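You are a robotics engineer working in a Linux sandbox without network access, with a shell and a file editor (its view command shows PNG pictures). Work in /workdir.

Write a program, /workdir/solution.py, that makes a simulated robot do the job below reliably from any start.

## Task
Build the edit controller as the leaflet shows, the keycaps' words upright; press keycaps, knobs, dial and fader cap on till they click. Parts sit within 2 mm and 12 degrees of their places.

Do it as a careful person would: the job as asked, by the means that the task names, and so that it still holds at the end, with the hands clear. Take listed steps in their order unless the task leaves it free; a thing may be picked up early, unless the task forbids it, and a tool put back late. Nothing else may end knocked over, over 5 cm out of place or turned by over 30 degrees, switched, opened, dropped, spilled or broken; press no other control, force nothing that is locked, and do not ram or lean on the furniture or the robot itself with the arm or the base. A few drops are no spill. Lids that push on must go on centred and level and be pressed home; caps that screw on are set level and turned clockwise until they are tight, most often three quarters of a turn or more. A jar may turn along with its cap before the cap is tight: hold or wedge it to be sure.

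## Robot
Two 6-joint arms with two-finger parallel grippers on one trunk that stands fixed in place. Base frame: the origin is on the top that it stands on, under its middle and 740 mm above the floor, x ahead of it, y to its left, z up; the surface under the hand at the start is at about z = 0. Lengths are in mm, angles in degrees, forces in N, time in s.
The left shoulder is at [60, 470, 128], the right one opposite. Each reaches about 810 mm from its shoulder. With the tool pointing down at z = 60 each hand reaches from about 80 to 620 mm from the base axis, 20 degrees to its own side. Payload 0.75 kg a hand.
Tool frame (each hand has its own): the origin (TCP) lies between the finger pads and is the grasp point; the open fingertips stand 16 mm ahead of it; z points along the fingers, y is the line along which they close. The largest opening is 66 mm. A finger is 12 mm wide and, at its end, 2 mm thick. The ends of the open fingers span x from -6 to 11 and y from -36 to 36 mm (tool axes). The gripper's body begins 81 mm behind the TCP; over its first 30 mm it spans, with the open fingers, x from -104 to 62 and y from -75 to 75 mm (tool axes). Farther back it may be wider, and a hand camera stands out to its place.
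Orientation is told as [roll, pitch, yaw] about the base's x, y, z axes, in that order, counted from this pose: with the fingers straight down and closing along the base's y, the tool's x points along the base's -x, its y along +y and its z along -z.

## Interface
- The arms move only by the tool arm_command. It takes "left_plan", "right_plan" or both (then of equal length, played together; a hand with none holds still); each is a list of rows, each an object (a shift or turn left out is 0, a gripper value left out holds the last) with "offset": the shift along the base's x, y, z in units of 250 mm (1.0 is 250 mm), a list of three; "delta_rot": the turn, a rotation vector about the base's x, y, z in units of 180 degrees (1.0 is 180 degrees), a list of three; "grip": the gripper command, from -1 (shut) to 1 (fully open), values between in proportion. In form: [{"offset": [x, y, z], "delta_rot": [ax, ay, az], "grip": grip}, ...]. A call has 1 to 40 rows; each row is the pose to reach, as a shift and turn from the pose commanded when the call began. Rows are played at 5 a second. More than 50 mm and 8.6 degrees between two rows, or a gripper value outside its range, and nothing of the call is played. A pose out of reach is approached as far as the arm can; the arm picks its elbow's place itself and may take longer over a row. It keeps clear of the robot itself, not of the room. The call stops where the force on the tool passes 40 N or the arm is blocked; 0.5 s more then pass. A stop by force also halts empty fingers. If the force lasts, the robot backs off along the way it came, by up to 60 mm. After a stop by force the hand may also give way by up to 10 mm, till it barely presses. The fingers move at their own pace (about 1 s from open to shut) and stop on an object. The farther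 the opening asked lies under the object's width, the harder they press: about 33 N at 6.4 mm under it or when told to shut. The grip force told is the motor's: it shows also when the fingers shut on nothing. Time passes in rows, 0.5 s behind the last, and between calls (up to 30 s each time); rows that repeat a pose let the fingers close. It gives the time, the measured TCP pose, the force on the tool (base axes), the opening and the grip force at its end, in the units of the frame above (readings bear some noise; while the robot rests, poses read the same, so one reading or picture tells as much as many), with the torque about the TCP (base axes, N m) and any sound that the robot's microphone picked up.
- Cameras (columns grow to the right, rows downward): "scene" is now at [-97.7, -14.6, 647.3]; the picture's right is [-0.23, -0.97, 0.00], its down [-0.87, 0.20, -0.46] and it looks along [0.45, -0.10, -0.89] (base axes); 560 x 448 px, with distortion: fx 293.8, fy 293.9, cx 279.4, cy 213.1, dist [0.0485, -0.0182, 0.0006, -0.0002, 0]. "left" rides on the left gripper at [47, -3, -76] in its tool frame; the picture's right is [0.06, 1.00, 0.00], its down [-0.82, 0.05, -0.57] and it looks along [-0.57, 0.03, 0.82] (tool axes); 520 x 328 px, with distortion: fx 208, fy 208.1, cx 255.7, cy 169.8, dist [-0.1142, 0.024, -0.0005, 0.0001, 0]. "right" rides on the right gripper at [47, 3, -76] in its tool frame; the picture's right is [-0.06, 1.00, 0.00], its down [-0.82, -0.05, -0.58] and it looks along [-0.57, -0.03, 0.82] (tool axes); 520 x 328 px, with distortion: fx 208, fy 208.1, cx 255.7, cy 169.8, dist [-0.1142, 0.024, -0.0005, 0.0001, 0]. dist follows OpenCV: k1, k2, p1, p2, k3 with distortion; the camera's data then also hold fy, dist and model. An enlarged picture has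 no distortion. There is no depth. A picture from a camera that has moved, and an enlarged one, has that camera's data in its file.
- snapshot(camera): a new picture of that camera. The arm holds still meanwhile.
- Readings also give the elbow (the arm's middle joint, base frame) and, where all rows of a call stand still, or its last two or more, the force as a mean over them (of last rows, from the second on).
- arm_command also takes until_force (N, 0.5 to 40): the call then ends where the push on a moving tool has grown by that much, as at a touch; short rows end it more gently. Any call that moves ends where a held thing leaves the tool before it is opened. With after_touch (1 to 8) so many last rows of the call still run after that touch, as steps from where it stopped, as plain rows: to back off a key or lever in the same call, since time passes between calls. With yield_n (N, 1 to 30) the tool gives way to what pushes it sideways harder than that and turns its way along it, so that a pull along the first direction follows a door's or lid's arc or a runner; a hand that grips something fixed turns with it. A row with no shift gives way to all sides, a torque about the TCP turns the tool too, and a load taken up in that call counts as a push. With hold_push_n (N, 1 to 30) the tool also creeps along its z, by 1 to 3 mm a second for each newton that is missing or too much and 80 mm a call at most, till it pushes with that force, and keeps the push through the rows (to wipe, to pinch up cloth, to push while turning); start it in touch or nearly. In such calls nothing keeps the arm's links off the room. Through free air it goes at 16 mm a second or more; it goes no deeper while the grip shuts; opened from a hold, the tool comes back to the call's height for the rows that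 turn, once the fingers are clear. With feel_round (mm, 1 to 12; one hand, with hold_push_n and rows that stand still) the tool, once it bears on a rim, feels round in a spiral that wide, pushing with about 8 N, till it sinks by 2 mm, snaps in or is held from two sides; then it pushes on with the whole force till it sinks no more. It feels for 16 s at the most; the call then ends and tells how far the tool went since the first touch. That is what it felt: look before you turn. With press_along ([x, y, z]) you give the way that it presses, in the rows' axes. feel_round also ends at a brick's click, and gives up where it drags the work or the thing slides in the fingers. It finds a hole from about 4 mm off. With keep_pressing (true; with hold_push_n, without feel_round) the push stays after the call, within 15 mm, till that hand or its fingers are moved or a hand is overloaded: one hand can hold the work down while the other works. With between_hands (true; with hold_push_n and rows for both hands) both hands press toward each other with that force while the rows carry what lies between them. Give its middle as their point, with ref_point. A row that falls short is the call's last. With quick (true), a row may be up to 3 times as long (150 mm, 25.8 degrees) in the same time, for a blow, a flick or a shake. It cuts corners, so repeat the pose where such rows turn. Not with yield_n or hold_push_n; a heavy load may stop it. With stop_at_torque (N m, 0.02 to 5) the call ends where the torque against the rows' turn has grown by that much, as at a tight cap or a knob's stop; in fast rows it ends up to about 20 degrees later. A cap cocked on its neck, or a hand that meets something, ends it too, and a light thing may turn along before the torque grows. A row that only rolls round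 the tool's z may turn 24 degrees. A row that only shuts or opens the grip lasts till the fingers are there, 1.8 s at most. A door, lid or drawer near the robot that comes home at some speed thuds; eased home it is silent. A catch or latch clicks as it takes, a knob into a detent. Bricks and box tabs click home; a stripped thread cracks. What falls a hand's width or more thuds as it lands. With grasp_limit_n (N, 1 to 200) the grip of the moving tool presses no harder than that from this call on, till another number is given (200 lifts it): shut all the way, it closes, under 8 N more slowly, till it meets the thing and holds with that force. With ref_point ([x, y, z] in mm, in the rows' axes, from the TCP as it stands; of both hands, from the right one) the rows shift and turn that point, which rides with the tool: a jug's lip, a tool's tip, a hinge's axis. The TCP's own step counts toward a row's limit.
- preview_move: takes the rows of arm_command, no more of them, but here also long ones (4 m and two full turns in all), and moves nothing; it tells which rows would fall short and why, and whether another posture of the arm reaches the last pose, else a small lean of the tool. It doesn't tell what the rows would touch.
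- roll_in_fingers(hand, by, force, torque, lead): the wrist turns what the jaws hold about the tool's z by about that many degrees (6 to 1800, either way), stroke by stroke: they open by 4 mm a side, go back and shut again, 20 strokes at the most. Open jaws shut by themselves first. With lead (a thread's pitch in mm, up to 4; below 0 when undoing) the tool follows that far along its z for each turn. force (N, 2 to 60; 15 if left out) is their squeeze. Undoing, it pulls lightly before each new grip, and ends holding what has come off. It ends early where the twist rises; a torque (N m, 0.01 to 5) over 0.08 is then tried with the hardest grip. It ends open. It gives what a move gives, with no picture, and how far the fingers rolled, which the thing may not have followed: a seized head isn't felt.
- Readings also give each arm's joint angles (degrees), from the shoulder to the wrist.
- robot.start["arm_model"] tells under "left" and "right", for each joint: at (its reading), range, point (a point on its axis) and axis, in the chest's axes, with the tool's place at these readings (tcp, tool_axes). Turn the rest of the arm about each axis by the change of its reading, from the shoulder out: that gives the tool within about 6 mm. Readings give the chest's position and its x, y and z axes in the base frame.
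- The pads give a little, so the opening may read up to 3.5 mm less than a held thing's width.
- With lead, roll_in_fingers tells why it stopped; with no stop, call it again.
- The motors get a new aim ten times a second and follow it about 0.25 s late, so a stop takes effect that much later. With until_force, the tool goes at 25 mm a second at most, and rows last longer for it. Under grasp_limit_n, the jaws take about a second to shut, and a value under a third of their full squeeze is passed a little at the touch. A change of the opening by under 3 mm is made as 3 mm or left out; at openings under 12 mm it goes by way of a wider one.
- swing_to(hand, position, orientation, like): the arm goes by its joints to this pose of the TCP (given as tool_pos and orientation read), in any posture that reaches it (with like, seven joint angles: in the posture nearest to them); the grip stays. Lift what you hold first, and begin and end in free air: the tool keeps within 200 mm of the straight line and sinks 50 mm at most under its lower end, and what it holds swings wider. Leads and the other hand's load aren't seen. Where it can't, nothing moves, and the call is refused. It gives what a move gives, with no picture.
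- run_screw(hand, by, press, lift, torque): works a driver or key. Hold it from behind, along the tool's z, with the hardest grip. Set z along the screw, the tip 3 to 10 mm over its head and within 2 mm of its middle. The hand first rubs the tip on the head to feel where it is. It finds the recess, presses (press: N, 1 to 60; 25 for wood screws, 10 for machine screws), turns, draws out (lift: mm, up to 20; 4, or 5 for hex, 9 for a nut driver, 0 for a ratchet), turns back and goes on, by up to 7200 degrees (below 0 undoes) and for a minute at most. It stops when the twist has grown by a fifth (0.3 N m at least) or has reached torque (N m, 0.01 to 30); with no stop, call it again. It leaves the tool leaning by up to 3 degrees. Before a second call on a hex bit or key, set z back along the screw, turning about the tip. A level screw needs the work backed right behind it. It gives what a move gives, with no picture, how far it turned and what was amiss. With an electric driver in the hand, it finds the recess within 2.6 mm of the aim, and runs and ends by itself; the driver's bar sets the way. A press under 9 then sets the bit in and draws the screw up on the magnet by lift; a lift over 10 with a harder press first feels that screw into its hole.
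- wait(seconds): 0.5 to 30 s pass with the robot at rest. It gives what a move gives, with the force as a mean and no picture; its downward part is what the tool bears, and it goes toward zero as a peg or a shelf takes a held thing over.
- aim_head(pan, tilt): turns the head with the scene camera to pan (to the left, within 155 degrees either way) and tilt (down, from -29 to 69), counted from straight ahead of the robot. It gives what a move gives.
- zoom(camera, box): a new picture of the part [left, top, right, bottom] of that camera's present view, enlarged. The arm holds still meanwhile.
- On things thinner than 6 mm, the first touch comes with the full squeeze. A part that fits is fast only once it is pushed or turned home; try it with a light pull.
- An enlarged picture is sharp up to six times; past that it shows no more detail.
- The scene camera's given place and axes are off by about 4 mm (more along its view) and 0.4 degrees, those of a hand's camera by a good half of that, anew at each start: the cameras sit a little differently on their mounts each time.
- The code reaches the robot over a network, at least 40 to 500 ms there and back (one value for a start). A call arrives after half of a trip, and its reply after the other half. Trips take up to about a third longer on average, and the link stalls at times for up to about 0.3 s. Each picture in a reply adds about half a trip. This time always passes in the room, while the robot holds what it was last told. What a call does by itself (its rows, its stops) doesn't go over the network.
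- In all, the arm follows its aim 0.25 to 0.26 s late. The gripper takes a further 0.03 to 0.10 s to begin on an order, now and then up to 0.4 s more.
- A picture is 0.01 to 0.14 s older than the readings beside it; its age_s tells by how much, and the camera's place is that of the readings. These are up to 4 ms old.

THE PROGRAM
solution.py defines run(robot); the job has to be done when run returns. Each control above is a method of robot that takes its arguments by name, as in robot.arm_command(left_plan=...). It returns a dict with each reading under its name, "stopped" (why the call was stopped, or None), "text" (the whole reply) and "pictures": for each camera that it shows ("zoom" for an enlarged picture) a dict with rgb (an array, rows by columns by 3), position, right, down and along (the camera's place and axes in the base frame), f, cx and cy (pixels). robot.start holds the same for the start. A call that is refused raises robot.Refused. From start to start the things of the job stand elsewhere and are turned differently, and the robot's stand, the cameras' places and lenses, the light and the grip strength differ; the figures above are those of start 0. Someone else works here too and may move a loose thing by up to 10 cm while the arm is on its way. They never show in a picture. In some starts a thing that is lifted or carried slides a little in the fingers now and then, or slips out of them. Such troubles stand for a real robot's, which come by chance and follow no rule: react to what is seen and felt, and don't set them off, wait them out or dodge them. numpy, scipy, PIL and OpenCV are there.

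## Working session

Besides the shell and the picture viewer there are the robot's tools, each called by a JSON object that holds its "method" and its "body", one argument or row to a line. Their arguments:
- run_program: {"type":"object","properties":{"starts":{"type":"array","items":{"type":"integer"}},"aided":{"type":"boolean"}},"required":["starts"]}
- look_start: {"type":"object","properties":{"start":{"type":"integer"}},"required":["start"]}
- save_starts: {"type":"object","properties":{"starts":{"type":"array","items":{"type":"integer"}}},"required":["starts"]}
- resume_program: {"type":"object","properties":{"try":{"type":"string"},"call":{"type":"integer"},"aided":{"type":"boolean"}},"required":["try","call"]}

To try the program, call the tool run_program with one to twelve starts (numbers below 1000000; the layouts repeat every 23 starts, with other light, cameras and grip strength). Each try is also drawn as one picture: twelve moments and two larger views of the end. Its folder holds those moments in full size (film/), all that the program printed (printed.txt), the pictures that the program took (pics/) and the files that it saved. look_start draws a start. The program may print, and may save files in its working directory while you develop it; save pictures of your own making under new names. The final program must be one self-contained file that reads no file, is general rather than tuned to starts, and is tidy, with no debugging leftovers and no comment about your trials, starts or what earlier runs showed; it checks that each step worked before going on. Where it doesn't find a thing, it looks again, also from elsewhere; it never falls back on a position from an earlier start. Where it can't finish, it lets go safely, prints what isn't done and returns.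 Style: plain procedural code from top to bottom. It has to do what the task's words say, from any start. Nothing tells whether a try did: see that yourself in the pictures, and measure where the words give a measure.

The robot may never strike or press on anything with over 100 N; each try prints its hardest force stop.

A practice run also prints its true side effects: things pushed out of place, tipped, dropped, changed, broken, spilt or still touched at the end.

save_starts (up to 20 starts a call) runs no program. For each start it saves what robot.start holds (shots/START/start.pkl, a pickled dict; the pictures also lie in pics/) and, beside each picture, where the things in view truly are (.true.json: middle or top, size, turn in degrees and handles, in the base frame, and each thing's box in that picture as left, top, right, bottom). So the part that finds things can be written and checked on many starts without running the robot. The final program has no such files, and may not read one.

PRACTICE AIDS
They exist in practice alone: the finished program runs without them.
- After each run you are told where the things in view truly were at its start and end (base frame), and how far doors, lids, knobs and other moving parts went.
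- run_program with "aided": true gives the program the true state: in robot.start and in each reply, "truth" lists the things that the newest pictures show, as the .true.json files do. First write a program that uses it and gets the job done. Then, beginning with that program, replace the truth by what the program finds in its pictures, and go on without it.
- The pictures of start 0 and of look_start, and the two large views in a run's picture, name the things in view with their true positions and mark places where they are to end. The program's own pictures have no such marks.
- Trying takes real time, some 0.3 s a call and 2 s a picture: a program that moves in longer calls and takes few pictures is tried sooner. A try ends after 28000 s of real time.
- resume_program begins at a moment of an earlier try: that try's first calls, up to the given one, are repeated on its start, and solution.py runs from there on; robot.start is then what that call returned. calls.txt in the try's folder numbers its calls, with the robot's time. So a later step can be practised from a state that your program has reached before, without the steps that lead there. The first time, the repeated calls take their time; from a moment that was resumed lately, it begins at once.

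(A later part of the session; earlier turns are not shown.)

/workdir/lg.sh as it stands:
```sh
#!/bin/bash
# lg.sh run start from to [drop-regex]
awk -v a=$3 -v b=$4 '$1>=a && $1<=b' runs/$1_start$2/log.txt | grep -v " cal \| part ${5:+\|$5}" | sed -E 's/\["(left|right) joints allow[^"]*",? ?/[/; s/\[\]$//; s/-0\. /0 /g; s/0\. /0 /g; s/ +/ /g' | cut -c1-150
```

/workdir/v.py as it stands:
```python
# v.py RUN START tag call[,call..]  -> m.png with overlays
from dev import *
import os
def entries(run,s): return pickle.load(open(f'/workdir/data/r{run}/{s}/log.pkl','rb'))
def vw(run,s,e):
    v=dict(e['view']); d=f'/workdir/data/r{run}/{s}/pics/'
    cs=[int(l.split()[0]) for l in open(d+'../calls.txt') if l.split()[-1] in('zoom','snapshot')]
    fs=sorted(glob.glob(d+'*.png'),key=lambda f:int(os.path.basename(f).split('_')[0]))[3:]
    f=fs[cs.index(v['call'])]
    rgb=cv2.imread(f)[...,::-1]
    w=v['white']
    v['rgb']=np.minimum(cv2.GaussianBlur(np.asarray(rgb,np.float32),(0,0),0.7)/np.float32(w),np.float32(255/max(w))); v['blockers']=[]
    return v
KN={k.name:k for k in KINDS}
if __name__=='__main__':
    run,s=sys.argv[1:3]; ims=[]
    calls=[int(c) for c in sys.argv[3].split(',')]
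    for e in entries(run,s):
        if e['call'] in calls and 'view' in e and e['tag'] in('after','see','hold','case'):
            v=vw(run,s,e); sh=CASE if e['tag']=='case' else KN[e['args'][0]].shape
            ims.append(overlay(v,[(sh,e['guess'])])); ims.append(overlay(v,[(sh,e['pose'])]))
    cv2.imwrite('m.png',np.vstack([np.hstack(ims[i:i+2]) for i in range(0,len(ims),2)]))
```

{"method": "run_program", "body": {
  "starts": [23,31,37,2,3,5,7,9,15,17,18,20]
}}

```text
start 23: the program ran to its end; ended at 201 s after 171 calls; force stops 0; side effects: none; picture: runs/020_start23/film.png
truly, at the start (base frame, mm): controller case middle [275.0, -50.0, 37.0], turned -90.0 degrees; key switch middle [150.0, 149.0, 9.0], turned 146.0 degrees; key switch middle [251.0, 252.0, 28.0], turned -30.0 degrees; key switch middle [198.0, 230.0, 28.0], turned 87.0 degrees; key switch middle [278.0, 152.0, 28.0], turned 41.0 degrees; key switch middle [250.0, 218.0, 28.0], turned -79.0 degrees; key switch middle [239.0, 149.0, 28.0], turned -160.0 degrees; shuttle ring middle [350.0, -250.0, 21.0], turned -90.0 degrees; keycap middle [291.0, -316.0, 22.0], turned -100.0 degrees; keycap middle [235.0, -299.0, 22.0], turned 94.0 degrees; keycap middle [247.0, -341.0, 22.0], turned -18.0 degrees; keycap middle [168.0, -359.0, 12.0], turned -14.0 degrees; keycap middle [273.0, -235.0, 22.0], turned -82.0 degrees; keycap middle [182.0, -284.0, 17.0], turned 122.0 degrees; jog dial middle [342.0, -340.0, 25.0], turned -90.0 degrees; encoder knob middle [170.0, -26.0, 11.0], turned -92.0 degrees
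truly, at the end (base frame, mm): controller case middle [275.0, -50.0, 37.0], turned -90.0 degrees; key switch middle [150.0, 149.0, 9.0], turned 146.0 degrees; key switch middle [251.0, 252.0, 28.0], turned -30.0 degrees; key switch middle [198.0, 230.0, 28.0], turned 87.0 degrees; key switch middle [278.0, 152.0, 28.0], turned 41.0 degrees; key switch middle [250.0, 218.0, 28.0], turned -79.0 degrees; key switch middle [239.0, 149.0, 28.0], turned -160.0 degrees; shuttle ring middle [350.0, -250.0, 21.0], turned -90.0 degrees; keycap middle [291.0, -316.0, 22.0], turned -100.0 degrees; keycap middle [235.0, -299.0, 22.0], turned 94.0 degrees; keycap middle [247.0, -341.0, 22.0], turned -18.0 degrees; keycap middle [168.0, -359.0, 12.0], turned -14.0 degrees; keycap middle [273.0, -235.0, 22.0], turned -82.0 degrees; keycap middle [182.0, -284.0, 17.0], turned 122.0 degrees; jog dial middle [342.0, -340.0, 25.0], turned -90.0 degrees; encoder knob middle [170.0, -26.0, 11.0], turned -92.0 degrees
Not mounted: switch, switch, switch, switch, switch, switch, IN keycap, MARK keycap, OUT keycap, BACK keycap, STOP keycap, PLAY keycap, fader cap, knob, knob, shuttle ring, jog dial
158 198s END 0

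start 31: the program ran to its end; ended at 866 s after 572 calls; force stops 0; side effects: none; picture: runs/020_start31/film.png
truly, at the start (base frame, mm): controller case middle [249.0, -67.0, 37.0], turned -90.0 degrees; key switch middle [280.0, 265.0, 28.0], turned 175.0 degrees; key switch middle [282.0, 199.0, 28.0], turned 133.0 degrees; key switch middle [206.0, 100.0, 28.0], turned 32.0 degrees; key switch middle [343.0, -130.0, 28.0], turned -176.0 degrees; key switch middle [313.0, 138.0, 28.0], turned 4.0 degrees; key switch middle [211.0, 194.0, 28.0], turned -138.0 degrees; shuttle ring middle [350.0, -250.0, 21.0], turned -90.0 degrees; keycap middle [282.0, -312.0, 22.0], turned -114.0 degrees; keycap middle [224.0, -359.0, 22.0], turned 3.0 degrees; keycap middle [273.0, -355.0, 22.0], turned -85.0 degrees; keycap middle [171.0, -348.0, 12.0], turned 86.0 degrees; keycap middle [273.0, -235.0, 22.0], turned -82.0 degrees; keycap middle [195.0, -311.0, 22.0], turned -169.0 degrees; jog dial middle [338.0, -356.0, 25.0], turned 26.0 degrees; encoder knob middle [349.0, 139.0, 24.0], turned -23.0 degrees
truly, at the end (base frame, mm): controller case middle [249.0, -67.0, 37.0], turned -90.0 degrees; key switch middle [223.0, 33.0, 47.0], turned 90.0 degrees; key switch middle [275.0, 33.0, 47.0], turned 90.0 degrees; key switch middle [275.0, -3.0, 47.0], turned 0.0 degrees; key switch middle [223.0, -3.0, 47.0], turned 90.0 degrees; key switch middle [223.0, -39.0, 47.0], turned -90.0 degrees; key switch middle [275.0, -39.0, 47.0], turned -90.0 degrees; shuttle ring middle [227.0, -153.0, 48.0], turned -90.0 degrees; keycap middle [275.0, 33.0, 61.0], turned -90.0 degrees; keycap middle [275.0, -3.0, 61.0], turned -90.0 degrees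; keycap middle [275.0, -39.0, 61.0], turned -90.0 degrees; keycap middle [223.0, 33.0, 61.0], turned -90.0 degrees; keycap middle [223.0, -3.0, 61.0], turned -90.0 degrees; keycap middle [223.0, -39.0, 61.0], turned -90.0 degrees; jog dial middle [227.0, -152.0, 58.0], turned 55.0 degrees; encoder knob middle [293.0, -131.0, 53.0], turned -113.0 degrees
All parts are mounted.
559 863s END 17

start 37: the program ran to its end; ended at 1036 s after 757 calls; force stops 0; side effects: none; picture: runs/020_start37/film.png
truly, at the start (base frame, mm): controller case middle [179.0, -58.0, 32.0], turned -93.0 degrees; key switch middle [150.0, 133.0, 9.0], turned 93.0 degrees; key switch middle [218.0, 176.0, 28.0], turned -29.0 degrees; key switch middle [245.0, 257.0, 28.0], turned -77.0 degrees; key switch middle [342.0, -111.0, 28.0], turned -75.0 degrees; key switch middle [262.0, 200.0, 28.0], turned 138.0 degrees; key switch middle [302.0, 245.0, 28.0], turned -153.0 degrees; shuttle ring middle [350.0, -250.0, 21.0], turned -90.0 degrees; keycap middle [332.0, -162.0, 22.0], turned -164.0 degrees; keycap middle [306.0, -47.0, 22.0], turned 104.0 degrees; keycap middle [217.0, -241.0, 22.0], turned 94.0 degrees; keycap middle [280.0, -300.0, 22.0], turned -136.0 degrees; keycap middle [273.0, -235.0, 22.0], turned -82.0 degrees; keycap middle [192.0, -327.0, 22.0], turned -13.0 degrees; jog dial middle [342.0, -340.0, 25.0], turned -90.0 degrees; encoder knob middle [318.0, 112.0, 24.0], turned 139.0 degrees
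truly, at the end (base frame, mm): controller case middle [172.0, -64.0, 31.0], turned -91.0 degrees; shuttle ring middle [147.0, -149.0, 38.0], turned -55.0 degrees; keycap middle [196.0, 36.0, 60.0], turned -91.0 degrees; keycap middle [195.0, 0.0, 59.0], turned -91.0 degrees; keycap middle [194.0, -36.0, 59.0], turned -91.0 degrees; keycap middle [144.0, 37.0, 51.0], turned -91.0 degrees; keycap middle [144.0, 1.0, 51.0], turned -91.0 degrees; keycap middle [143.0, -35.0, 51.0], turned -91.0 degrees; jog dial middle [145.0, -148.0, 49.0], turned -35.0 degrees; encoder knob middle [211.0, -172.0, 53.0], turned 42.0 degrees; encoder knob middle [212.0, -128.0, 53.0], turned 90.0 degrees; fader cap middle [177.0, -82.0, 47.0], turned -92.0 degrees; edit controller leaflet middle [556.0, -407.0, 133.0], turned -89.0 degrees
All parts are mounted.
744 1035s END 17

start 2: the program ran to its end; ended at 1343 s after 743 calls; force stops 0; side effects: none; picture: runs/020_start2/film.png
truly, at the start (base frame, mm): controller case middle [275.0, -50.0, 37.0], turned -90.0 degrees; key switch middle [300.0, 208.0, 28.0], turned 1.0 degrees; key switch middle [167.0, 86.0, 9.0], turned -8.0 degrees; key switch middle [228.0, 120.0, 28.0], turned -21.0 degrees; key switch middle [273.0, 135.0, 28.0], turned -75.0 degrees; key switch middle [287.0, 173.0, 28.0], turned -47.0 degrees; key switch middle [266.0, 241.0, 28.0], turned -178.0 degrees; shuttle ring middle [350.0, -250.0, 21.0], turned -90.0 degrees; keycap middle [278.0, -314.0, 22.0], turned -87.0 degrees; keycap middle [191.0, -222.0, 22.0], turned -114.0 degrees; keycap middle [273.0, -355.0, 22.0], turned -85.0 degrees; keycap middle [173.0, -357.0, 12.0], turned 37.0 degrees; keycap middle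 [273.0, -235.0, 22.0], turned -82.0 degrees; keycap middle [229.0, -277.0, 22.0], turned -121.0 degrees; jog dial middle [342.0, -340.0, 25.0], turned -90.0 degrees; encoder knob middle [335.0, 135.0, 24.0], turned -90.0 degrees
truly, at the end (base frame, mm): controller case middle [275.0, -50.0, 37.0], turned -90.0 degrees; key switch middle [249.0, 50.0, 47.0], turned -90.0 degrees; key switch middle [301.0, 50.0, 47.0], turned -90.0 degrees; key switch middle [249.0, 14.0, 47.0], turned -90.0 degrees; key switch middle [301.0, 14.0, 47.0], turned -180.0 degrees; shuttle ring middle [253.0, -136.0, 48.0], turned -88.0 degrees; keycap middle [301.0, 50.0, 61.0], turned -90.0 degrees; keycap middle [301.0, 14.0, 61.0], turned -90.0 degrees; keycap middle [301.0, -22.0, 61.0], turned -90.0 degrees; keycap middle [249.0, 50.0, 61.0], turned -90.0 degrees; keycap middle [249.0, 14.0, 61.0], turned -90.0 degrees; keycap middle [249.0, -22.0, 61.0], turned -90.0 degrees; jog dial middle [253.0, -135.0, 58.0], turned -62.0 degrees; encoder knob middle [319.0, -114.0, 53.0], turned -132.0 degrees; encoder knob middle [319.0, -158.0, 53.0], turned -146.0 degrees; fader cap middle [283.0, -68.0, 52.0], turned 90.0 degrees
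All parts are mounted.
730 1338s END 17

start 3: the program ran to its end; ended at 1341 s after 905 calls; force stops 0; side effects: none; picture: runs/020_start3/film.png
truly, at the start (base frame, mm): controller case middle [232.0, -69.0, 37.0], turned 97.0 degrees; key switch middle [265.0, 240.0, 28.0], turned 152.0 degrees; key switch middle [290.0, 109.0, 28.0], turned 0.0 degrees; key switch middle [148.0, 126.0, 9.0], turned 78.0 degrees; key switch middle [344.0, 212.0, 28.0], turned 80.0 degrees; key switch middle [191.0, 208.0, 28.0], turned -73.0 degrees; key switch middle [264.0, 148.0, 28.0], turned 140.0 degrees; shuttle ring middle [350.0, -250.0, 21.0], turned -90.0 degrees; keycap middle [273.0, -295.0, 22.0], turned -99.0 degrees; keycap middle [170.0, -270.0, 12.0], turned -152.0 degrees; keycap middle [259.0, -359.0, 22.0], turned 106.0 degrees; keycap middle [215.0, -355.0, 22.0], turned -104.0 degrees; keycap middle [273.0, -235.0, 22.0], turned -82.0 degrees; keycap middle [198.0, -308.0, 22.0], turned -159.0 degrees; jog dial middle [342.0, -340.0, 25.0], turned -90.0 degrees; encoder knob middle [329.0, 114.0, 24.0], turned 178.0 degrees
truly, at the end (base frame, mm): controller case middle [231.0, -70.0, 37.0], turned 97.0 degrees; key switch middle [217.0, -172.0, 47.0], turned -173.0 degrees; key switch middle [260.0, -95.0, 47.0], turned 7.0 degrees; key switch middle [209.0, -101.0, 47.0], turned -173.0 degrees; key switch middle [269.0, -166.0, 47.0], turned 7.0 degrees; key switch middle [213.0, -137.0, 47.0], turned 97.0 degrees; shuttle ring middle [243.0, 17.0, 48.0], turned -55.0 degrees; keycap middle [217.0, -172.0, 61.0], turned 97.0 degrees; keycap middle [213.0, -137.0, 61.0], turned 97.0 degrees; keycap middle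 [209.0, -101.0, 61.0], turned 97.0 degrees; keycap middle [269.0, -166.0, 61.0], turned 97.0 degrees; keycap middle [264.0, -130.0, 61.0], turned 97.0 degrees; keycap middle [260.0, -95.0, 61.0], turned 97.0 degrees; jog dial middle [243.0, 17.0, 58.0], turned -54.0 degrees; encoder knob middle [175.0, 32.0, 53.0], turned 154.0 degrees; encoder knob middle [180.0, -11.0, 53.0], turned 135.0 degrees
All parts are mounted.
892 1338s END 17

start 5: the program ran to its end; ended at 1002 s after 688 calls; force stops 0; side effects: none; picture: runs/020_start5/film.png
truly, at the start (base frame, mm): controller case middle [275.0, -50.0, 37.0], turned -90.0 degrees; key switch middle [215.0, 135.0, 28.0], turned -83.0 degrees; key switch middle [263.0, 181.0, 28.0], turned -23.0 degrees; key switch middle [150.0, 199.0, 9.0], turned -167.0 degrees; key switch middle [159.0, 62.0, 9.0], turned 15.0 degrees; key switch middle [271.0, 137.0, 28.0], turned 165.0 degrees; key switch middle [255.0, 219.0, 28.0], turned 80.0 degrees; shuttle ring middle [350.0, -250.0, 21.0], turned -90.0 degrees; keycap middle [273.0, -295.0, 22.0], turned -99.0 degrees; keycap middle [241.0, -367.0, 22.0], turned -71.0 degrees; keycap middle [289.0, -360.0, 22.0], turned -133.0 degrees; keycap middle [194.0, -348.0, 22.0], turned 66.0 degrees; keycap middle [273.0, -235.0, 22.0], turned -82.0 degrees; keycap middle [215.0, -295.0, 22.0], turned -94.0 degrees; jog dial middle [342.0, -340.0, 25.0], turned -90.0 degrees; encoder knob middle [337.0, 112.0, 24.0], turned -82.0 degrees
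truly, at the end (base frame, mm): controller case middle [275.0, -50.0, 37.0], turned -90.0 degrees; key switch middle [249.0, 50.0, 47.0], turned -90.0 degrees; key switch middle [301.0, -22.0, 47.0], turned 0.0 degrees; key switch middle [301.0, 50.0, 47.0], turned 90.0 degrees; key switch middle [301.0, 14.0, 47.0], turned 90.0 degrees; shuttle ring middle [253.0, -136.0, 48.0], turned -90.0 degrees; keycap middle [301.0, 50.0, 61.0], turned -90.0 degrees; keycap middle [301.0, 14.0, 61.0], turned -90.0 degrees; keycap middle [301.0, -22.0, 61.0], turned -90.0 degrees; keycap middle [249.0, 50.0, 61.0], turned -90.0 degrees; keycap middle [249.0, 14.0, 61.0], turned -90.0 degrees; keycap middle [248.0, -22.0, 61.0], turned -90.0 degrees; jog dial middle [253.0, -135.0, 58.0], turned -61.0 degrees; encoder knob middle [319.0, -158.0, 53.0], turned -133.0 degrees; encoder knob middle [319.0, -114.0, 53.0], turned -174.0 degrees; fader cap middle [283.0, -68.0, 52.0], turned -89.0 degrees
All parts are mounted.
675 1000s END 17

start 7: the program ran to its end; ended at 1023 s after 627 calls; force stops 0; side effects: none; picture: runs/020_start7/film.png
truly, at the start (base frame, mm): controller case middle [225.0, 0.0, 37.0], turned -90.0 degrees; key switch middle [148.0, 156.0, 28.0], turned -135.0 degrees; key switch middle [92.0, 243.0, 9.0], turned -111.0 degrees; key switch middle [175.0, 230.0, 28.0], turned -117.0 degrees; key switch middle [202.0, 189.0, 28.0], turned 73.0 degrees; key switch middle [209.0, 299.0, 28.0], turned 180.0 degrees; key switch middle [249.0, 307.0, 28.0], turned -8.0 degrees; shuttle ring middle [300.0, -200.0, 21.0], turned -90.0 degrees; keycap middle [217.0, -229.0, 22.0], turned 173.0 degrees; keycap middle [165.0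, -185.0, 22.0], turned -78.0 degrees; keycap middle [223.0, -305.0, 22.0], turned -85.0 degrees; keycap middle [165.0, -305.0, 22.0], turned -104.0 degrees; keycap middle [226.0, -160.0, 22.0], turned -34.0 degrees; keycap middle [119.0, -235.0, 12.0], turned -83.0 degrees; jog dial middle [292.0, -290.0, 25.0], turned -90.0 degrees; encoder knob middle [285.0, 185.0, 24.0], turned -90.0 degrees
truly, at the end (base frame, mm): controller case middle [223.0, 2.0, 37.0], turned -89.0 degrees; key switch middle [248.0, 66.0, 47.0], turned -89.0 degrees; shuttle ring middle [202.0, -84.0, 48.0], turned -92.0 degrees; keycap middle [248.0, 102.0, 61.0], turned -89.0 degrees; keycap middle [248.0, 66.0, 61.0], turned -90.0 degrees; keycap middle [249.0, 31.0, 61.0], turned -89.0 degrees; keycap middle [196.0, 102.0, 61.0], turned -89.0 degrees; keycap middle [196.0, 66.0, 61.0], turned -89.0 degrees; keycap middle [197.0, 30.0, 61.0], turned -90.0 degrees; jog dial middle [203.0, -83.0, 58.0], turned -65.0 degrees; encoder knob middle [269.0, -105.0, 53.0], turned -42.0 degrees; encoder knob middle [268.0, -61.0, 53.0], turned -8.0 degrees; fader cap middle [232.0, -16.0, 52.0], turned 91.0 degrees; edit controller leaflet middle [480.0, -351.0, 133.0], turned -80.0 degrees
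All parts are mounted.
614 1017s END 17

start 9: the program ran to its end; ended at 1338 s after 769 calls; force stops 0; side effects: none; picture: runs/020_start9/film.png
truly, at the start (base frame, mm): controller case middle [228.0, -61.0, 37.0], turned 46.0 degrees; key switch middle [215.0, 135.0, 28.0], turned -83.0 degrees; key switch middle [212.0, 174.0, 28.0], turned 52.0 degrees; key switch middle [237.0, 232.0, 28.0], turned -165.0 degrees; key switch middle [149.0, 222.0, 9.0], turned -101.0 degrees; key switch middle [252.0, 124.0, 28.0], turned 84.0 degrees; key switch middle [273.0, 255.0, 28.0], turned -80.0 degrees; shuttle ring middle [350.0, -250.0, 21.0], turned -90.0 degrees; keycap middle [273.0, -295.0, 22.0], turned -99.0 degrees; keycap middle [215.0, -235.0, 22.0], turned -78.0 degrees; keycap middle [296.0, -348.0, 22.0], turned -3.0 degrees; keycap middle [226.0, -351.0, 22.0], turned -55.0 degrees; keycap middle [273.0, -235.0, 22.0], turned -82.0 degrees; keycap middle [215.0, -295.0, 22.0], turned -94.0 degrees; jog dial middle [350.0, -369.0, 25.0], turned 111.0 degrees; encoder knob middle [310.0, 126.0, 24.0], turned 15.0 degrees
truly, at the end (base frame, mm): controller case middle [226.0, -63.0, 37.0], turned 46.0 degrees; key switch middle [176.0, -153.0, 47.0], turned 136.0 degrees; key switch middle [188.0, -65.0, 47.0], turned 46.0 degrees; key switch middle [163.0, -91.0, 47.0], turned 46.0 degrees; shuttle ring middle [301.0, -17.0, 48.0], turned -73.0 degrees; keycap middle [138.0, -117.0, 61.0], turned 46.0 degrees; keycap middle [163.0, -91.0, 61.0], turned 46.0 degrees; keycap middle [188.0, -65.0, 61.0], turned 46.0 degrees; keycap middle [176.0, -153.0, 61.0], turned 45.0 degrees; keycap middle [201.0, -127.0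, 61.0], turned 46.0 degrees; keycap middle [226.0, -101.0, 61.0], turned 46.0 degrees; jog dial middle [301.0, -17.0, 58.0], turned 119.0 degrees; encoder knob middle [270.0, 45.0, 53.0], turned 1.0 degrees; encoder knob middle [239.0, 14.0, 53.0], turned 35.0 degrees; fader cap middle [233.0, -44.0, 52.0], turned 46.0 degrees; edit controller leaflet middle [541.0, -407.0, 133.0], turned -100.0 degrees
All parts are mounted.
756 1332s END 17

start 15: the program ran to its end; ended at 1049 s after 690 calls; force stops 0; side effects: none; picture: runs/020_start15/film.png
truly, at the start (base frame, mm): controller case middle [219.0, -65.0, 35.0], turned -150.0 degrees; key switch middle [121.0, 89.0, 9.0], turned -153.0 degrees; key switch middle [147.0, 186.0, 9.0], turned -60.0 degrees; key switch middle [242.0, 261.0, 28.0], turned 55.0 degrees; key switch middle [226.0, 175.0, 28.0], turned 170.0 degrees; key switch middle [234.0, 101.0, 28.0], turned 29.0 degrees; key switch middle [350.0, 91.0, 28.0], turned -102.0 degrees; shuttle ring middle [350.0, -250.0, 21.0], turned -90.0 degrees; keycap middle [273.0, -295.0, 22.0], turned -99.0 degrees; keycap middle [199.0, -218.0, 22.0], turned 108.0 degrees; keycap middle [235.0, -349.0, 22.0], turned 45.0 degrees; keycap middle [174.0, -376.0, 12.0], turned -73.0 degrees; keycap middle [273.0, -235.0, 22.0], turned -82.0 degrees; keycap middle [215.0, -295.0, 22.0], turned -94.0 degrees; jog dial middle [342.0, -340.0, 25.0], turned -90.0 degrees; encoder knob middle [343.0, 254.0, 24.0], turned 104.0 degrees
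truly, at the end (base frame, mm): controller case middle [216.0, -65.0, 34.0], turned -148.0 degrees; key switch middle [313.0, -34.0, 49.0], turned 122.0 degrees; key switch middle [252.0, -72.0, 46.0], turned 32.0 degrees; shuttle ring middle [131.0, -91.0, 43.0], turned -59.0 degrees; keycap middle [313.0, -34.0, 63.0], turned -148.0 degrees; keycap middle [282.0, -53.0, 62.0], turned -148.0 degrees; keycap middle [252.0, -72.0, 60.0], turned -148.0 degrees; keycap middle [285.0, 10.0, 62.0], turned -149.0 degrees; keycap middle [255.0, -9.0, 61.0], turned -148.0 degrees; keycap middle [225.0, -28.0, 59.0], turned -148.0 degrees; jog dial middle [131.0, -91.0, 53.0], turned -58.0 degrees; encoder knob middle [147.0, -159.0, 48.0], turned 89.0 degrees; encoder knob middle [184.0, -136.0, 49.0], turned 46.0 degrees; fader cap middle [204.0, -81.0, 50.0], turned -148.0 degrees; edit controller leaflet middle [589.0, -367.0, 133.0], turned -98.0 degrees
All parts are mounted.
677 1048s END 17

start 17: the program ran to its end; ended at 1079 s after 615 calls; force stops 0; side effects: none; picture: runs/020_start17/film.png
truly, at the start (base frame, mm): controller case middle [244.0, -32.0, 37.0], turned 147.0 degrees; key switch middle [219.0, 158.0, 28.0], turned -109.0 degrees; key switch middle [156.0, 196.0, 9.0], turned 79.0 degrees; key switch middle [216.0, 216.0, 28.0], turned 91.0 degrees; key switch middle [273.0, 135.0, 28.0], turned -75.0 degrees; key switch middle [273.0, 195.0, 28.0], turned -96.0 degrees; key switch middle [234.0, 258.0, 28.0], turned -164.0 degrees; shuttle ring middle [350.0, -250.0, 21.0], turned -90.0 degrees; keycap middle [275.0, -274.0, 22.0], turned 84.0 degrees; keycap middle [196.0, -244.0, 22.0], turned -110.0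 degrees; keycap middle [285.0, -360.0, 22.0], turned -165.0 degrees; keycap middle [241.0, -332.0, 22.0], turned 149.0 degrees; keycap middle [332.0, -190.0, 22.0], turned -55.0 degrees; keycap middle [214.0, -195.0, 22.0], turned -118.0 degrees; jog dial middle [349.0, -312.0, 25.0], turned 87.0 degrees; encoder knob middle [324.0, 129.0, 24.0], turned 85.0 degrees
truly, at the end (base frame, mm): controller case middle [242.0, -33.0, 37.0], turned 147.0 degrees; key switch middle [311.0, -110.0, 48.0], turned -123.0 degrees; key switch middle [309.0, -47.0, 49.0], turned -123.0 degrees; key switch middle [251.0, -71.0, 47.0], turned 56.0 degrees; shuttle ring middle [182.0, 31.0, 47.0], turned -62.0 degrees; keycap middle [310.0, -110.0, 62.0], turned 147.0 degrees; keycap middle [280.0, -91.0, 62.0], turned 147.0 degrees; keycap middle [250.0, -71.0, 61.0], turned 146.0 degrees; keycap middle [339.0, -67.0, 64.0], turned 147.0 degrees; keycap middle [309.0, -47.0, 64.0], turned 147.0 degrees; keycap middle [278.0, -27.0, 63.0], turned 147.0 degrees; jog dial middle [182.0, 32.0, 57.0], turned 114.0 degrees; encoder knob middle [127.0, -11.0, 49.0], turned 54.0 degrees; encoder knob middle [164.0, -35.0, 50.0], turned -159.0 degrees; fader cap middle [222.0, -30.0, 51.0], turned -33.0 degrees; edit controller leaflet middle [566.0, -371.0, 133.0], turned -80.0 degrees
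All parts are mounted.
602 1072s END 17

start 18: the program ran to its end; ended at 1009 s after 623 calls; force stops 0; side effects: none; picture: runs/020_start18/film.png
truly, at the start (base frame, mm): controller case middle [200.0, -57.0, 34.0], turned -132.0 degrees; key switch middle [225.0, 159.0, 28.0], turned -98.0 degrees; key switch middle [226.0, 127.0, 28.0], turned 95.0 degrees; key switch middle [166.0, 120.0, 9.0], turned -112.0 degrees; key switch middle [273.0, 135.0, 28.0], turned -75.0 degrees; key switch middle [324.0, 143.0, 28.0], turned -67.0 degrees; key switch middle [286.0, 247.0, 28.0], turned -96.0 degrees; shuttle ring middle [350.0, -250.0, 21.0], turned -90.0 degrees; keycap middle [273.0, -295.0, 22.0], turned -99.0 degrees; keycap middle [215.0, -235.0, 22.0], turned -78.0 degrees; keycap middle [273.0, -355.0, 22.0], turned -85.0 degrees; keycap middle [169.0, -353.0, 12.0], turned -100.0 degrees; keycap middle [273.0, -235.0, 22.0], turned -82.0 degrees; keycap middle [215.0, -295.0, 22.0], turned -94.0 degrees; jog dial middle [345.0, -366.0, 25.0], turned 135.0 degrees; encoder knob middle [199.0, 198.0, 24.0], turned 131.0 degrees
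truly, at the end (base frame, mm): controller case middle [196.0, -61.0, 34.0], turned -132.0 degrees; key switch middle [280.0, -4.0, 53.0], turned -42.0 degrees; key switch middle [256.0, -31.0, 51.0], turned -42.0 degrees; key switch middle [241.0, 31.0, 49.0], turned -132.0 degrees; shuttle ring middle [122.0, -110.0, 39.0], turned -67.0 degrees; keycap middle [279.0, -4.0, 67.0], turned -131.0 degrees; keycap middle [255.0, -31.0, 65.0], turned -132.0 degrees; keycap middle [231.0, -57.0, 62.0], turned -132.0 degrees; keycap middle [240.0, 31.0, 63.0], turned -131.0 degrees; keycap middle [216.0, 4.0, 61.0], turned -132.0 degrees; keycap middle [192.0, -23.0, 59.0], turned -132.0 degrees; jog dial middle [121.0, -110.0, 49.0], turned -177.0 degrees; encoder knob middle [184.0, -138.0, 49.0], turned 128.0 degrees; encoder knob middle [155.0, -171.0, 46.0], turned -121.0 degrees; fader cap middle [188.0, -80.0, 49.0], turned 48.0 degrees; edit controller leaflet middle [562.0, -397.0, 133.0], turned -82.0 degrees
All parts are mounted.
610 1004s END 17

start 20: the program ran to its end; ended at 923 s after 644 calls; force stops 0; side effects: none; picture: runs/020_start20/film.png
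truly, at the start (base frame, mm): controller case middle [228.0, -56.0, 37.0], turned 138.0 degrees; key switch middle [245.0, 115.0, 28.0], turned 18.0 degrees; key switch middle [262.0, 243.0, 28.0], turned -23.0 degrees; key switch middle [212.0, 104.0, 28.0], turned 87.0 degrees; key switch middle [141.0, 147.0, 9.0], turned -116.0 degrees; key switch middle [235.0, 170.0, 28.0], turned -76.0 degrees; key switch middle [274.0, 153.0, 28.0], turned -71.0 degrees; shuttle ring middle [350.0, -250.0, 21.0], turned -90.0 degrees; keycap middle [273.0, -295.0, 22.0], turned -99.0 degrees; keycap middle [195.0, -231.0, 22.0], turned 48.0 degrees; keycap middle [273.0, -355.0, 22.0], turned -85.0 degrees; keycap middle [197.0, -351.0, 22.0], turned 72.0 degrees; keycap middle [290.0, -227.0, 22.0], turned 120.0 degrees; keycap middle [215.0, -295.0, 22.0], turned -94.0 degrees; jog dial middle [346.0, -361.0, 25.0], turned 174.0 degrees; encoder knob middle [321.0, 158.0, 24.0], turned -28.0 degrees
truly, at the end (base frame, mm): controller case middle [226.0, -57.0, 37.0], turned 138.0 degrees; key switch middle [290.0, -81.0, 50.0], turned 48.0 degrees; key switch middle [228.0, -95.0, 47.0], turned -133.0 degrees; key switch middle [317.0, -105.0, 51.0], turned 48.0 degrees; key switch middle [282.0, -144.0, 49.0], turned -132.0 degrees; key switch middle [255.0, -120.0, 48.0], turned -132.0 degrees; shuttle ring middle [178.0, 16.0, 47.0], turned 14.0 degrees; keycap middle [281.0, -144.0, 63.0], turned 137.0 degrees; keycap middle [254.0, -120.0, 62.0], turned 138.0 degrees; keycap middle [228.0, -95.0, 61.0], turned 137.0 degrees; keycap middle [316.0, -105.0, 65.0], turned 138.0 degrees; keycap middle [289.0, -81.0, 64.0], turned 137.0 degrees; keycap middle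 [263.0, -57.0, 63.0], turned 137.0 degrees; jog dial middle [177.0, 16.0, 57.0], turned -167.0 degrees; encoder knob middle [116.0, -17.0, 47.0], turned -69.0 degrees; encoder knob middle [148.0, -47.0, 49.0], turned 48.0 degrees
All parts are mounted.
631 921s END 17
```

```bash
cd /workdir; df -h . | tail -1; mkdir -p data/r20; for s in 23 31 37 2 3 5 7 9 15 17 18 20; do cp -r runs/020_start$s data/r20/$s; done; grep -v CREEP data/r20/23/log.txt | sed -E 's/ +/ /g' | cut -c1-210 | head -48
```

```text
/dev/vda        252G  4.9G   77G   6% /
20 9s survey 0.94 [269. -51.8 43.1 0.1 0.1 -89.9] [284.2 -51.2 15. 0. 0. -0. ]
22 19s cal left 0.95 [-6.8 16.2 -4.8 2.3 2. -0.6]
24 22s cal left 0.93 [1.2 -0.2 0.8 0.1 -0.5 -0. ]
26 25s cal left 0.96 [-2.4 -0.4 0.2 0.5 0.6 0. ]
28 29s cal left 0.92 [0.2 -0.8 -0.7 0.1 0.1 -0.1]
30 32s cal left 0.94 [-0.3 0.6 -0.1 0.1 -0. -0. ]
32 35s cal left 0.93 [-0.3 -0.2 -0.2 -0.4 -0.1 -0. ]
34 38s cal left 0.95 [-0.3 0.2 -0.2 -0.1 0. 0. ]
34 38s calibrated left 7 [0.5 0.7 0.8 0.4 0.3 0.6 0.5] [0.6 0. -0.2 -3.3 -0.9 -0.1 0.1 -0.4 -1. 0. 0. 0. -4.5 2.2 2.4 0.1 -0.1 0.3]
37 44s cal right 0.93 [1.5 6.3 1.8 0.6 -0.6 -3. ]
39 47s cal right 0.91 [0.3 1.5 1.1 0. 0. -0.3]
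41 50s cal right 0.93 [-3.7 0.4 0.4 -0.1 0.2 0.1]
43 52s cal right 0.94 [-0.7 -0.7 0.6 0.1 -0.2 -0.1]
45 55s cal right 0.66 [-3.8 7.1 -12.2 4.7 0.9 0.3]
47 59s cal right 0.91 [1.3 -1.1 -1.2 -0.1 -0.5 -0.1]
49 62s cal right 0.94 [0.9 -0.7 0.9 0.3 0. 0.1]
51 64s cal right 0.93 [0.1 -0.6 0.1 0.7 -0.3 -0.1]
51 64s calibrated right 8 [1.2 3.5 1.3 2.1 8.9 1.5 1.8 1.1] [0.4 0.2 0.2 0.5 -0.4 -2.5 -0.9 -0.2 2.9 -0.1 0.1 0. -2.2 -4.2 4.2 0.2 0.1 0. ]
66 70s survey 0.95 [268.3 -51.9 43. 0.2 0.1 -89.9] [283.4 -51.4 15. 0. 0. 0. ]
68 79s cal left 0.94 [-6.8 17.1 -4.6 2.2 2. -0.6]
70 82s cal left 0.93 [1.3 -0.2 0.8 0. -0.6 -0. ]
72 86s cal left 0.96 [-2.5 -0.4 0.2 0.5 0.7 0. ]
74 90s cal left 0.93 [0.1 -1.1 -1. 0.1 0.1 -0.2]
76 93s cal left 0.94 [-0.1 0.7 -0. -0. -0.1 -0.1]
78 96s cal left 0.93 [0.2 -0.2 -0.1 -0.4 -0.2 -0.1]
80 99s cal left 0.95 [-0.2 0.1 -0. -0.1 -0. 0. ]
80 99s calibrated left 7 [0.5 0.7 0.5 0.5 0.4 0.5 0.3] [0.6 0.1 -0.2 -3.3 -0.9 -0.1 0.1 -0.4 -1. 0. 0.1 0. -5.4 2. 2.7 0.1 -0.1 0.4]
83 105s cal right 0.92 [1.6 6.9 1.4 0.6 -0.7 -3. ]
85 108s cal right 0.91 [0.2 1.7 1.6 -0.1 0. -0.3]
87 110s cal right 0.93 [-3.5 0.9 0.5 -0.2 0.1 0.1]
89 113s cal right 0.94 [-0.8 -0.8 0.7 0.2 -0.2 -0. ]
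91 116s cal right 0.66 [-3.8 7.3 -12.1 4.8 1. 0.3]
93 120s cal right 0.91 [1. -0.8 -1.1 -0.1 -0.5 -0. ]
95 122s cal right 0.94 [0.5 -0.8 1.1 0.3 0.1 0.1]
97 126s cal right 0.93 [0.3 -0.7 0. 0.7 -0.2 -0.1]
97 126s calibrated right 8 [0.8 3.6 1.2 2.1 8.8 1.3 2. 1.2] [0.5 0.2 0.1 0.5 -0.4 -2.5 -0.9 -0.3 3. -0. 0.1 0. -2.9 -4.4 3.8 0.2 0.1 -0. ]
126 137s survey 0.94 [269. -51.8 43.1 0.1 0.1 -89.9] [284.2 -51.2 15. 0. 0. 0. ]
128 147s cal left 0.94 [-6.9 16.5 -4.8 2.3 2.1 -0.6]
130 150s cal left 0.93 [1.4 -0.3 0.9 0. -0.6 -0. ]
132 154s cal left 0.96 [-2.5 -0.2 0.2 0.5 0.7 0. ]
134 158s cal left 0.92 [0.3 -0.6 -0.7 0.1 0. -0.1]
136 161s cal left 0.94 [-0.3 0.6 0.4 -0. -0.1 -0. ]
138 164s cal left 0.93 [0.1 -0.2 -0.4 -0.3 -0.1 -0. ]
140 167s cal left 0.96 [0.1 0.1 -0. -0.1 0.1 0. ]
140 167s calibrated left 7 [0.4 0.7 0.7 0.7 0.5 0.7 0.2] [0.6 0. -0.1 -3.3 -0.9 -0.1 0. -0.4 -0.9 0. 0.1 0. -4.8 1.9 2.7 0. -0.1 0.3]
143 173s cal right 0.93 [1.7 6.4 1.5 0.6 -0.6 -3. ]
145 176s cal right 0.90 [0.2 1.4 1.5 0. 0. -0.2]
147 179s cal right 0.93 [-3.5 0.8 0.3 -0.2 0.1 0.1]
```

```bash
cd /workdir && cat > sm.sh <<'E'
#!/bin/bash
# sm.sh RUN starts... : trouble summary
r=$1; shift
for s in "$@"; do f=data/r$r/$s/log.txt; echo "== $s"; grep -E "TROUBLE|MISSED|DROPPED|SHORT|s STOP (left|right)|EMPTY|UNFIT|PUT ASIDE|CLICK|search|LOOK AT|REFUSED|CRASH" $f | sed -E 's/\["(left|right) joints allow[^"]*",? ?/[/; s/ +/ /g' | cut -c1-120 | head -14 | tr '\n' ';'; echo -n " tries: "; grep "set on" $f | sed -E 's/.*set on ([a-zA-Z ]+) ([0-9]+) .*/\2/' | tr -d '\n'; echo -n " | hold "; grep " hold " $f | sed -E 's/.* hold [a-zA-Z ]+ ([0-9.]+) .*/\1/' | sort -n | head -3 | tr '\n' ' '; echo -n "| case "; grep " case " $f | awk '{print $4}' | sort -n | head -3 | tr '\n' ' '; echo -n "| see ";  grep "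 see " $f | sed -E 's/.* see [a-zA-Z ]+ ([0-9.]+) .*/\1/' | sort -n | head -3 | tr '\n' ' '; echo -n "| after ";  grep " after " $f | sed -E 's/.* after [a-zA-Z ]+ ([0-9.]+) .*/\1/' | sort -n | head -2 | tr '\n' ' '; echo -n "| cal "; grep calibrated $f | awk '{print $5}' | tr '\n' ' '; echo -n "| clicks "; grep -c SOUND $f; done
E
chmod +x sm.sh; ./sm.sh 20 31 37 2 3 5 7 9 15 17 18 20
```

```text
== 31
 tries: 01000010010101000100010012 | hold 0.54 0.61 0.64 | case 0.70 0.72 0.73 | see 0.62 0.65 0.67 | after 0.58 0.59 | cal 7 8 | clicks 10
== 37
201 263s UNFIT inf 100.00;201 263s TROUBLE True;216 270s PUT ASIDE switch 30;378 534s MISSED ;601 839s TROUBLE True; tries: 00010101000000001201201234567891011121301012012345678 | hold 0.50 0.53 0.53 | case 0.73 0.76 0.78 | see 0.29 0.59 0.66 | after 0.66 0.68 | cal 8 8 | clicks 10
== 2
168 260s LOOK AT SEAT switch 0.00;174 272s search switch [340. -80. 10.];191 327s MISSED ;206 332s LOOK AT SEAT switch 0.00;210 372s search switch [340. -80. 10.];216 398s MISSED ;231 408s LOOK AT SEAT switch 0.00;235 447s search switch [340. -80. 10.];306 577s TROUBLE True;321 583s PUT ASIDE MARK keycap 18; tries: 0100012000010010010000001 | hold 0.55 0.62 0.66 | case 0.53 0.73 0.74 | see 0.22 0.31 0.46 | after 0.28 0.28 | cal 7 8 | clicks 10
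== 3
67 86s MISSED ;177 235s TROUBLE True;324 432s TROUBLE True; tries: 012345678910111213012345012345678910111213012345678010100001001001201001001 | hold 0.53 0.55 0.55 | case 0.64 0.68 0.68 | see 0.03 0.70 0.71 | after 0.73 0.74 | cal 7 8 | clicks 10
== 5
 tries: 012000010101001201010123001234012301012 | hold 0.54 0.57 0.57 | case 0.70 0.75 0.76 | see 0.70 0.72 0.72 | after 0.64 0.67 | cal 7 7 | clicks 10
== 7
292 479s TROUBLE True; tries: 0101201012012010001000101001001 | hold 0.53 0.57 0.59 | case 0.71 0.71 0.72 | see 0.56 0.57 0.68 | after 0.58 0.62 | cal 8 8 | clicks 10
== 9
87 151s MISSED ;269 448s TROUBLE True; tries: 010001234567891011121301201201234012010010101010010101 | hold 0.54 0.55 0.56 | case 0.73 0.75 0.75 | see 0.64 0.64 0.68 | after 0.67 0.69 | cal 7 8 | clicks 10
== 15
69 102s MISSED ;144 218s STOP left stopped in row 15 (left hand): the held thing left the tool; the commanded pose is now the measured o;144 218s SHORT left [0.2 -0.2 0.2 0. -0.1 0.1] [-63.3 34.2 66.7 -1. 77.6 -3.4] ['stopped in row 15 (left hand): the held;144 218s DROPPED switch [290.2 0.2 86.8];144 218s TROUBLE False;188 295s STOP left None [120.7 204.6 60.6] ["left hand out of reach, approached as far as the arm can: row 14 (row 14: t;188 295s SHORT left [-4.9 -0.1 -3.3 -7.8 8.2 3.7] [-91.9 -20.8 160.4 71. 22.9 80.9] ["left hand out of reach, approached;188 295s MISSED ; tries: 00001012010001010012010101012301 | hold 0.54 0.54 0.56 | case 0.76 0.77 0.77 | see 0.15 0.20 0.58 | after 0.64 0.64 | cal 7 8 | clicks 10
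== 17
122 204s MISSED ; tries: 010001010010000001012000 | hold 0.54 0.62 0.64 | case 0.74 0.74 0.76 | see 0.05 0.69 0.72 | after 0.70 0.70 | cal 8 8 | clicks 10
== 18
202 325s MISSED ; tries: 0001000000012000012345012300 | hold 0.54 0.56 0.57 | case 0.71 0.72 0.73 | see 0.08 0.39 0.44 | after 0.64 0.65 | cal 8 8 | clicks 10
== 20
206 290s MISSED ; tries: 00123001200010101010100010001 | hold 0.51 0.53 0.60 | case 0.73 0.75 0.76 | see 0.72 0.72 0.73 | after 0.59 0.65 | cal 7 8 | clicks 10
```

```bash
cd /workdir && sed -i 's#runs/$1_start$2/log.txt#data/r$1/$2/log.txt#' lg.sh && ./lg.sh 20 3 95 235 " case \| SOUND\|CREEP\| see \| still " | cut -c1-120 | head -70
```

```text
102 140s closed in [-0.8 1.3 -1.8] [-0.7 -5.1 -0.1]
103 141s shut 16.90 18.00
106 147s hold switch 0.73 [0.1 -1.4 0.3 0.5 -0.4 0.2]
109 152s set on switch 0 [0.1 1.6 8.5] [0.1 1.5 8.5 -0.5 -0.8 -0.2] [0.9 0.6 11.6]
111 153s hold switch 0.66 [-0.3 -0.8 0.6 3.6 0.2 1.4]
115 159s set on switch 1 [-0.1 -1.2 5.9] [-0.1 -1.1 5.9 -0.6 -0.9 -0.5] [0.2 2.8 2. ]
117 160s hold switch 0.69 [0.1 -0.1 -0.1 0.9 -0.1 0.2]
120 165s set on switch 2 [0.1 0.7 7.7] [0 0.8 7.3 -0.2 -0.7 -0.3] [0.6 0.3 8.7]
122 167s hold switch 0.70 [0 0 -0.1 0.1 0 0.3]
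125 171s set on switch 3 [-0.6 0.4 7.8] [-0.5 0.5 7.9 -0.7 -0.7 -0.5] [0.9 -1.3 8.5]
127 173s hold switch 0.70 [0 0 0.1 0 -0.1 0.1]
131 179s set on switch 4 [-0.5 -1.1 6.9] [-0.6 -0.9 6.9 -0.6 -0.7 -0.2] [-1. 1.1 0.7]
133 180s hold switch 0.71 [0 0 0 0 0 -0.]
136 185s set on switch 5 [0.9 -0.1 7.6] [0.7 -0.1 7.6 -0.4 -0.6 -0.2] [2.2 0.7 10.4]
138 186s hold switch 0.69 [0 0 -0.1 0 0.1 0 ]
141 191s set on switch 6 [-0.5 0.4 7.8] [-0.6 0.5 8. -0.4 -0.6 -0.3] [1. -0.2 8.6]
143 192s hold switch 0.71 [-0.1 0 0.1 0.1 -0.1 -0.1]
146 197s set on switch 7 [-0.9 -0.3 7.6] [-1.1 -0.2 7.7 -0.4 -0.6 -0.1] [1.6 1.4 8.2]
148 199s hold switch 0.70 [0.1 -0.1 -0.1 0.2 0 -0.2]
151 203s set on switch 8 [1.9 0.2 8.5] [2. 0.1 9. -0.6 -0.8 -0.5] [0.7 -0.9 10.1]
153 205s hold switch 0.69 [0.1 0 -0.1 0 -0.1 -0.2]
156 210s set on switch 9 [-1.7 0.1 8.8] [-1.5 0.5 9.1 -0.6 -0.8 -0.3] [-1.3 -1. 10 ]
158 211s hold switch 0.70 [-0.1 0.1 0.2 -0.2 0 0.2]
162 217s set on switch 10 [0.1 -1.9 5.1] [-0.1 -1.8 5.2 -0.8 -0.5 0.1] [0.9 1. 2.2]
164 218s hold switch 0.71 [0 0 0 0 -0.6 0.1]
167 223s set on switch 11 [1.5 2.7 8.4] [1.3 2.7 8.3 -0.6 -0.8 -0.3] [0.8 -0.4 11.3]
169 224s hold switch 0.70 [0 -0.1 0 0.3 0 -0.3]
172 229s set on switch 12 [-1.9 -1.2 8.6] [-1.9 -1.1 8.7 -0.7 -0.8 -0.3] [0.3 -0.5 12.3]
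174 231s hold switch 0.70 [0 0.1 0 -0.1 0 0.3]
177 235s set on switch 13 [1.9 -0.8 8.3] [1.9 -0.8 8.5 -0.7 -0.8 -0.5] [0.3 -0.5 9.5]
177 235s TROUBLE True
192 240s survey 0.95 [232.6 -62.4 42.6 -0.3 -0.1 97. ] [291.1 -42.9 15. 0 0 0.3]
194 257s hold switch 0.69 [0 0 0 0 0 0.1]
197 262s set on switch 0 [0.1 0.5 7.7] [-0.1 0.5 7.7 -0.5 -0.8 -0.4] [-0.7 -0.4 7.9]
199 263s hold switch 0.69 [0.1 -0.1 -0.2 0.2 0 -0.4]
202 268s set on switch 1 [-0.2 -0.7 7.6] [-0.2 -0.5 7.6 -0.5 -0.7 -0.3] [1.6 1.3 11.4]
204 269s hold switch 0.68 [0 0 0.1 -0.1 0 0.2]
207 274s set on switch 2 [-0.5 -0.1 7.7] [-0.5 0 7.8 -0.6 -0.8 -0.2] [1.9 1.6 10.3]
209 275s hold switch 0.69 [0 0 0 -0.1 0 0 ]
212 280s set on switch 3 [0.9 1.4 7.8] [1.1 1.6 7.8 -0.6 -0.7 -0.4] [0.2 -0.6 8.3]
214 282s hold switch 0.70 [0 -0.1 0 0.2 0 -0.2]
217 286s set on switch 4 [-1. -0.3 7.7] [-0.9 -0.2 7.9 -0.6 -0.9 -0.2] [0.2 -0.1 8.9]
219 288s hold switch 0.68 [0 0 -0.1 0.1 0.1 0 ]
223 294s set on switch 5 [-0.1 -1.8 4.9] [-0.2 -1.7 4.9 -0.6 -0.8 -0.7] [0.6 2.5 2. ]
229 300s after switch 0.79 [-0.5 -0.1 1.2 0 0.4 -0.1]
229 300s MOVE switch left 0.18 [233.8 213.8 42.1] -0.00 34.00 [115. -5. 0.]
235 310s closed in [0 0.1 -0.7] [0.8 -0.3 2.5]
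```

```bash
cd /workdir && python3 v.py 20 3 106,111; grep -E " hold switch" data/r20/3/log.txt | awk '{print $1,$5,$6,$7,$8,$9,$10,$11}' | awk 'NR<4 || ($3!="[0." && $3!="[-0." && $3!="[0.1" && $3!="[-0.1")' | head -20; grep calibrated data/r20/3/log.txt | sed -E 's/ +/ /g'
```

```text
106 0.73 [0.1 -1.4 0.3 0.5 -0.4 0.2]
111 0.66 [-0.3 -0.8 0.6 3.6 0.2 1.4]
117 0.69 [0.1 -0.1 -0.1 0.9 -0.1 0.2]
255 0.61 [0.2 -2.3 0.7 4.2 -0.2 1.4]
460 0.76 [0.6 -1.5 0.3 0.2 0.2 0.5]
508 0.71 [-1.6 -1.3 -0.4 -0.5 -0.9 -0.5]
544 0.71 [-0.6 -1.4 -0.3 0.3 0.1 0.1]
34 38s calibrated left 7 [0.4 0.9 0.6 0.8 0.5 0.7 0.5] [-0.1 0.1 0.1 0.2 -2.1 3.6 0.2 -0.8 0.1 0.1 -0.2 -0.1 -3.9 7.8 0.2 0. -0.2 0.1]
51 64s calibrated right 8 [0.9 0.7 0.5 0.5 0.3 1.2 0.2 0.7] [-0.2 -0.3 -0.2 1.4 0.7 -2.2 -0.3 -0.7 -1.1 -0.1 0. -0. 4.1 6.1 -0.6 -0.1 -0. 0.1]
```

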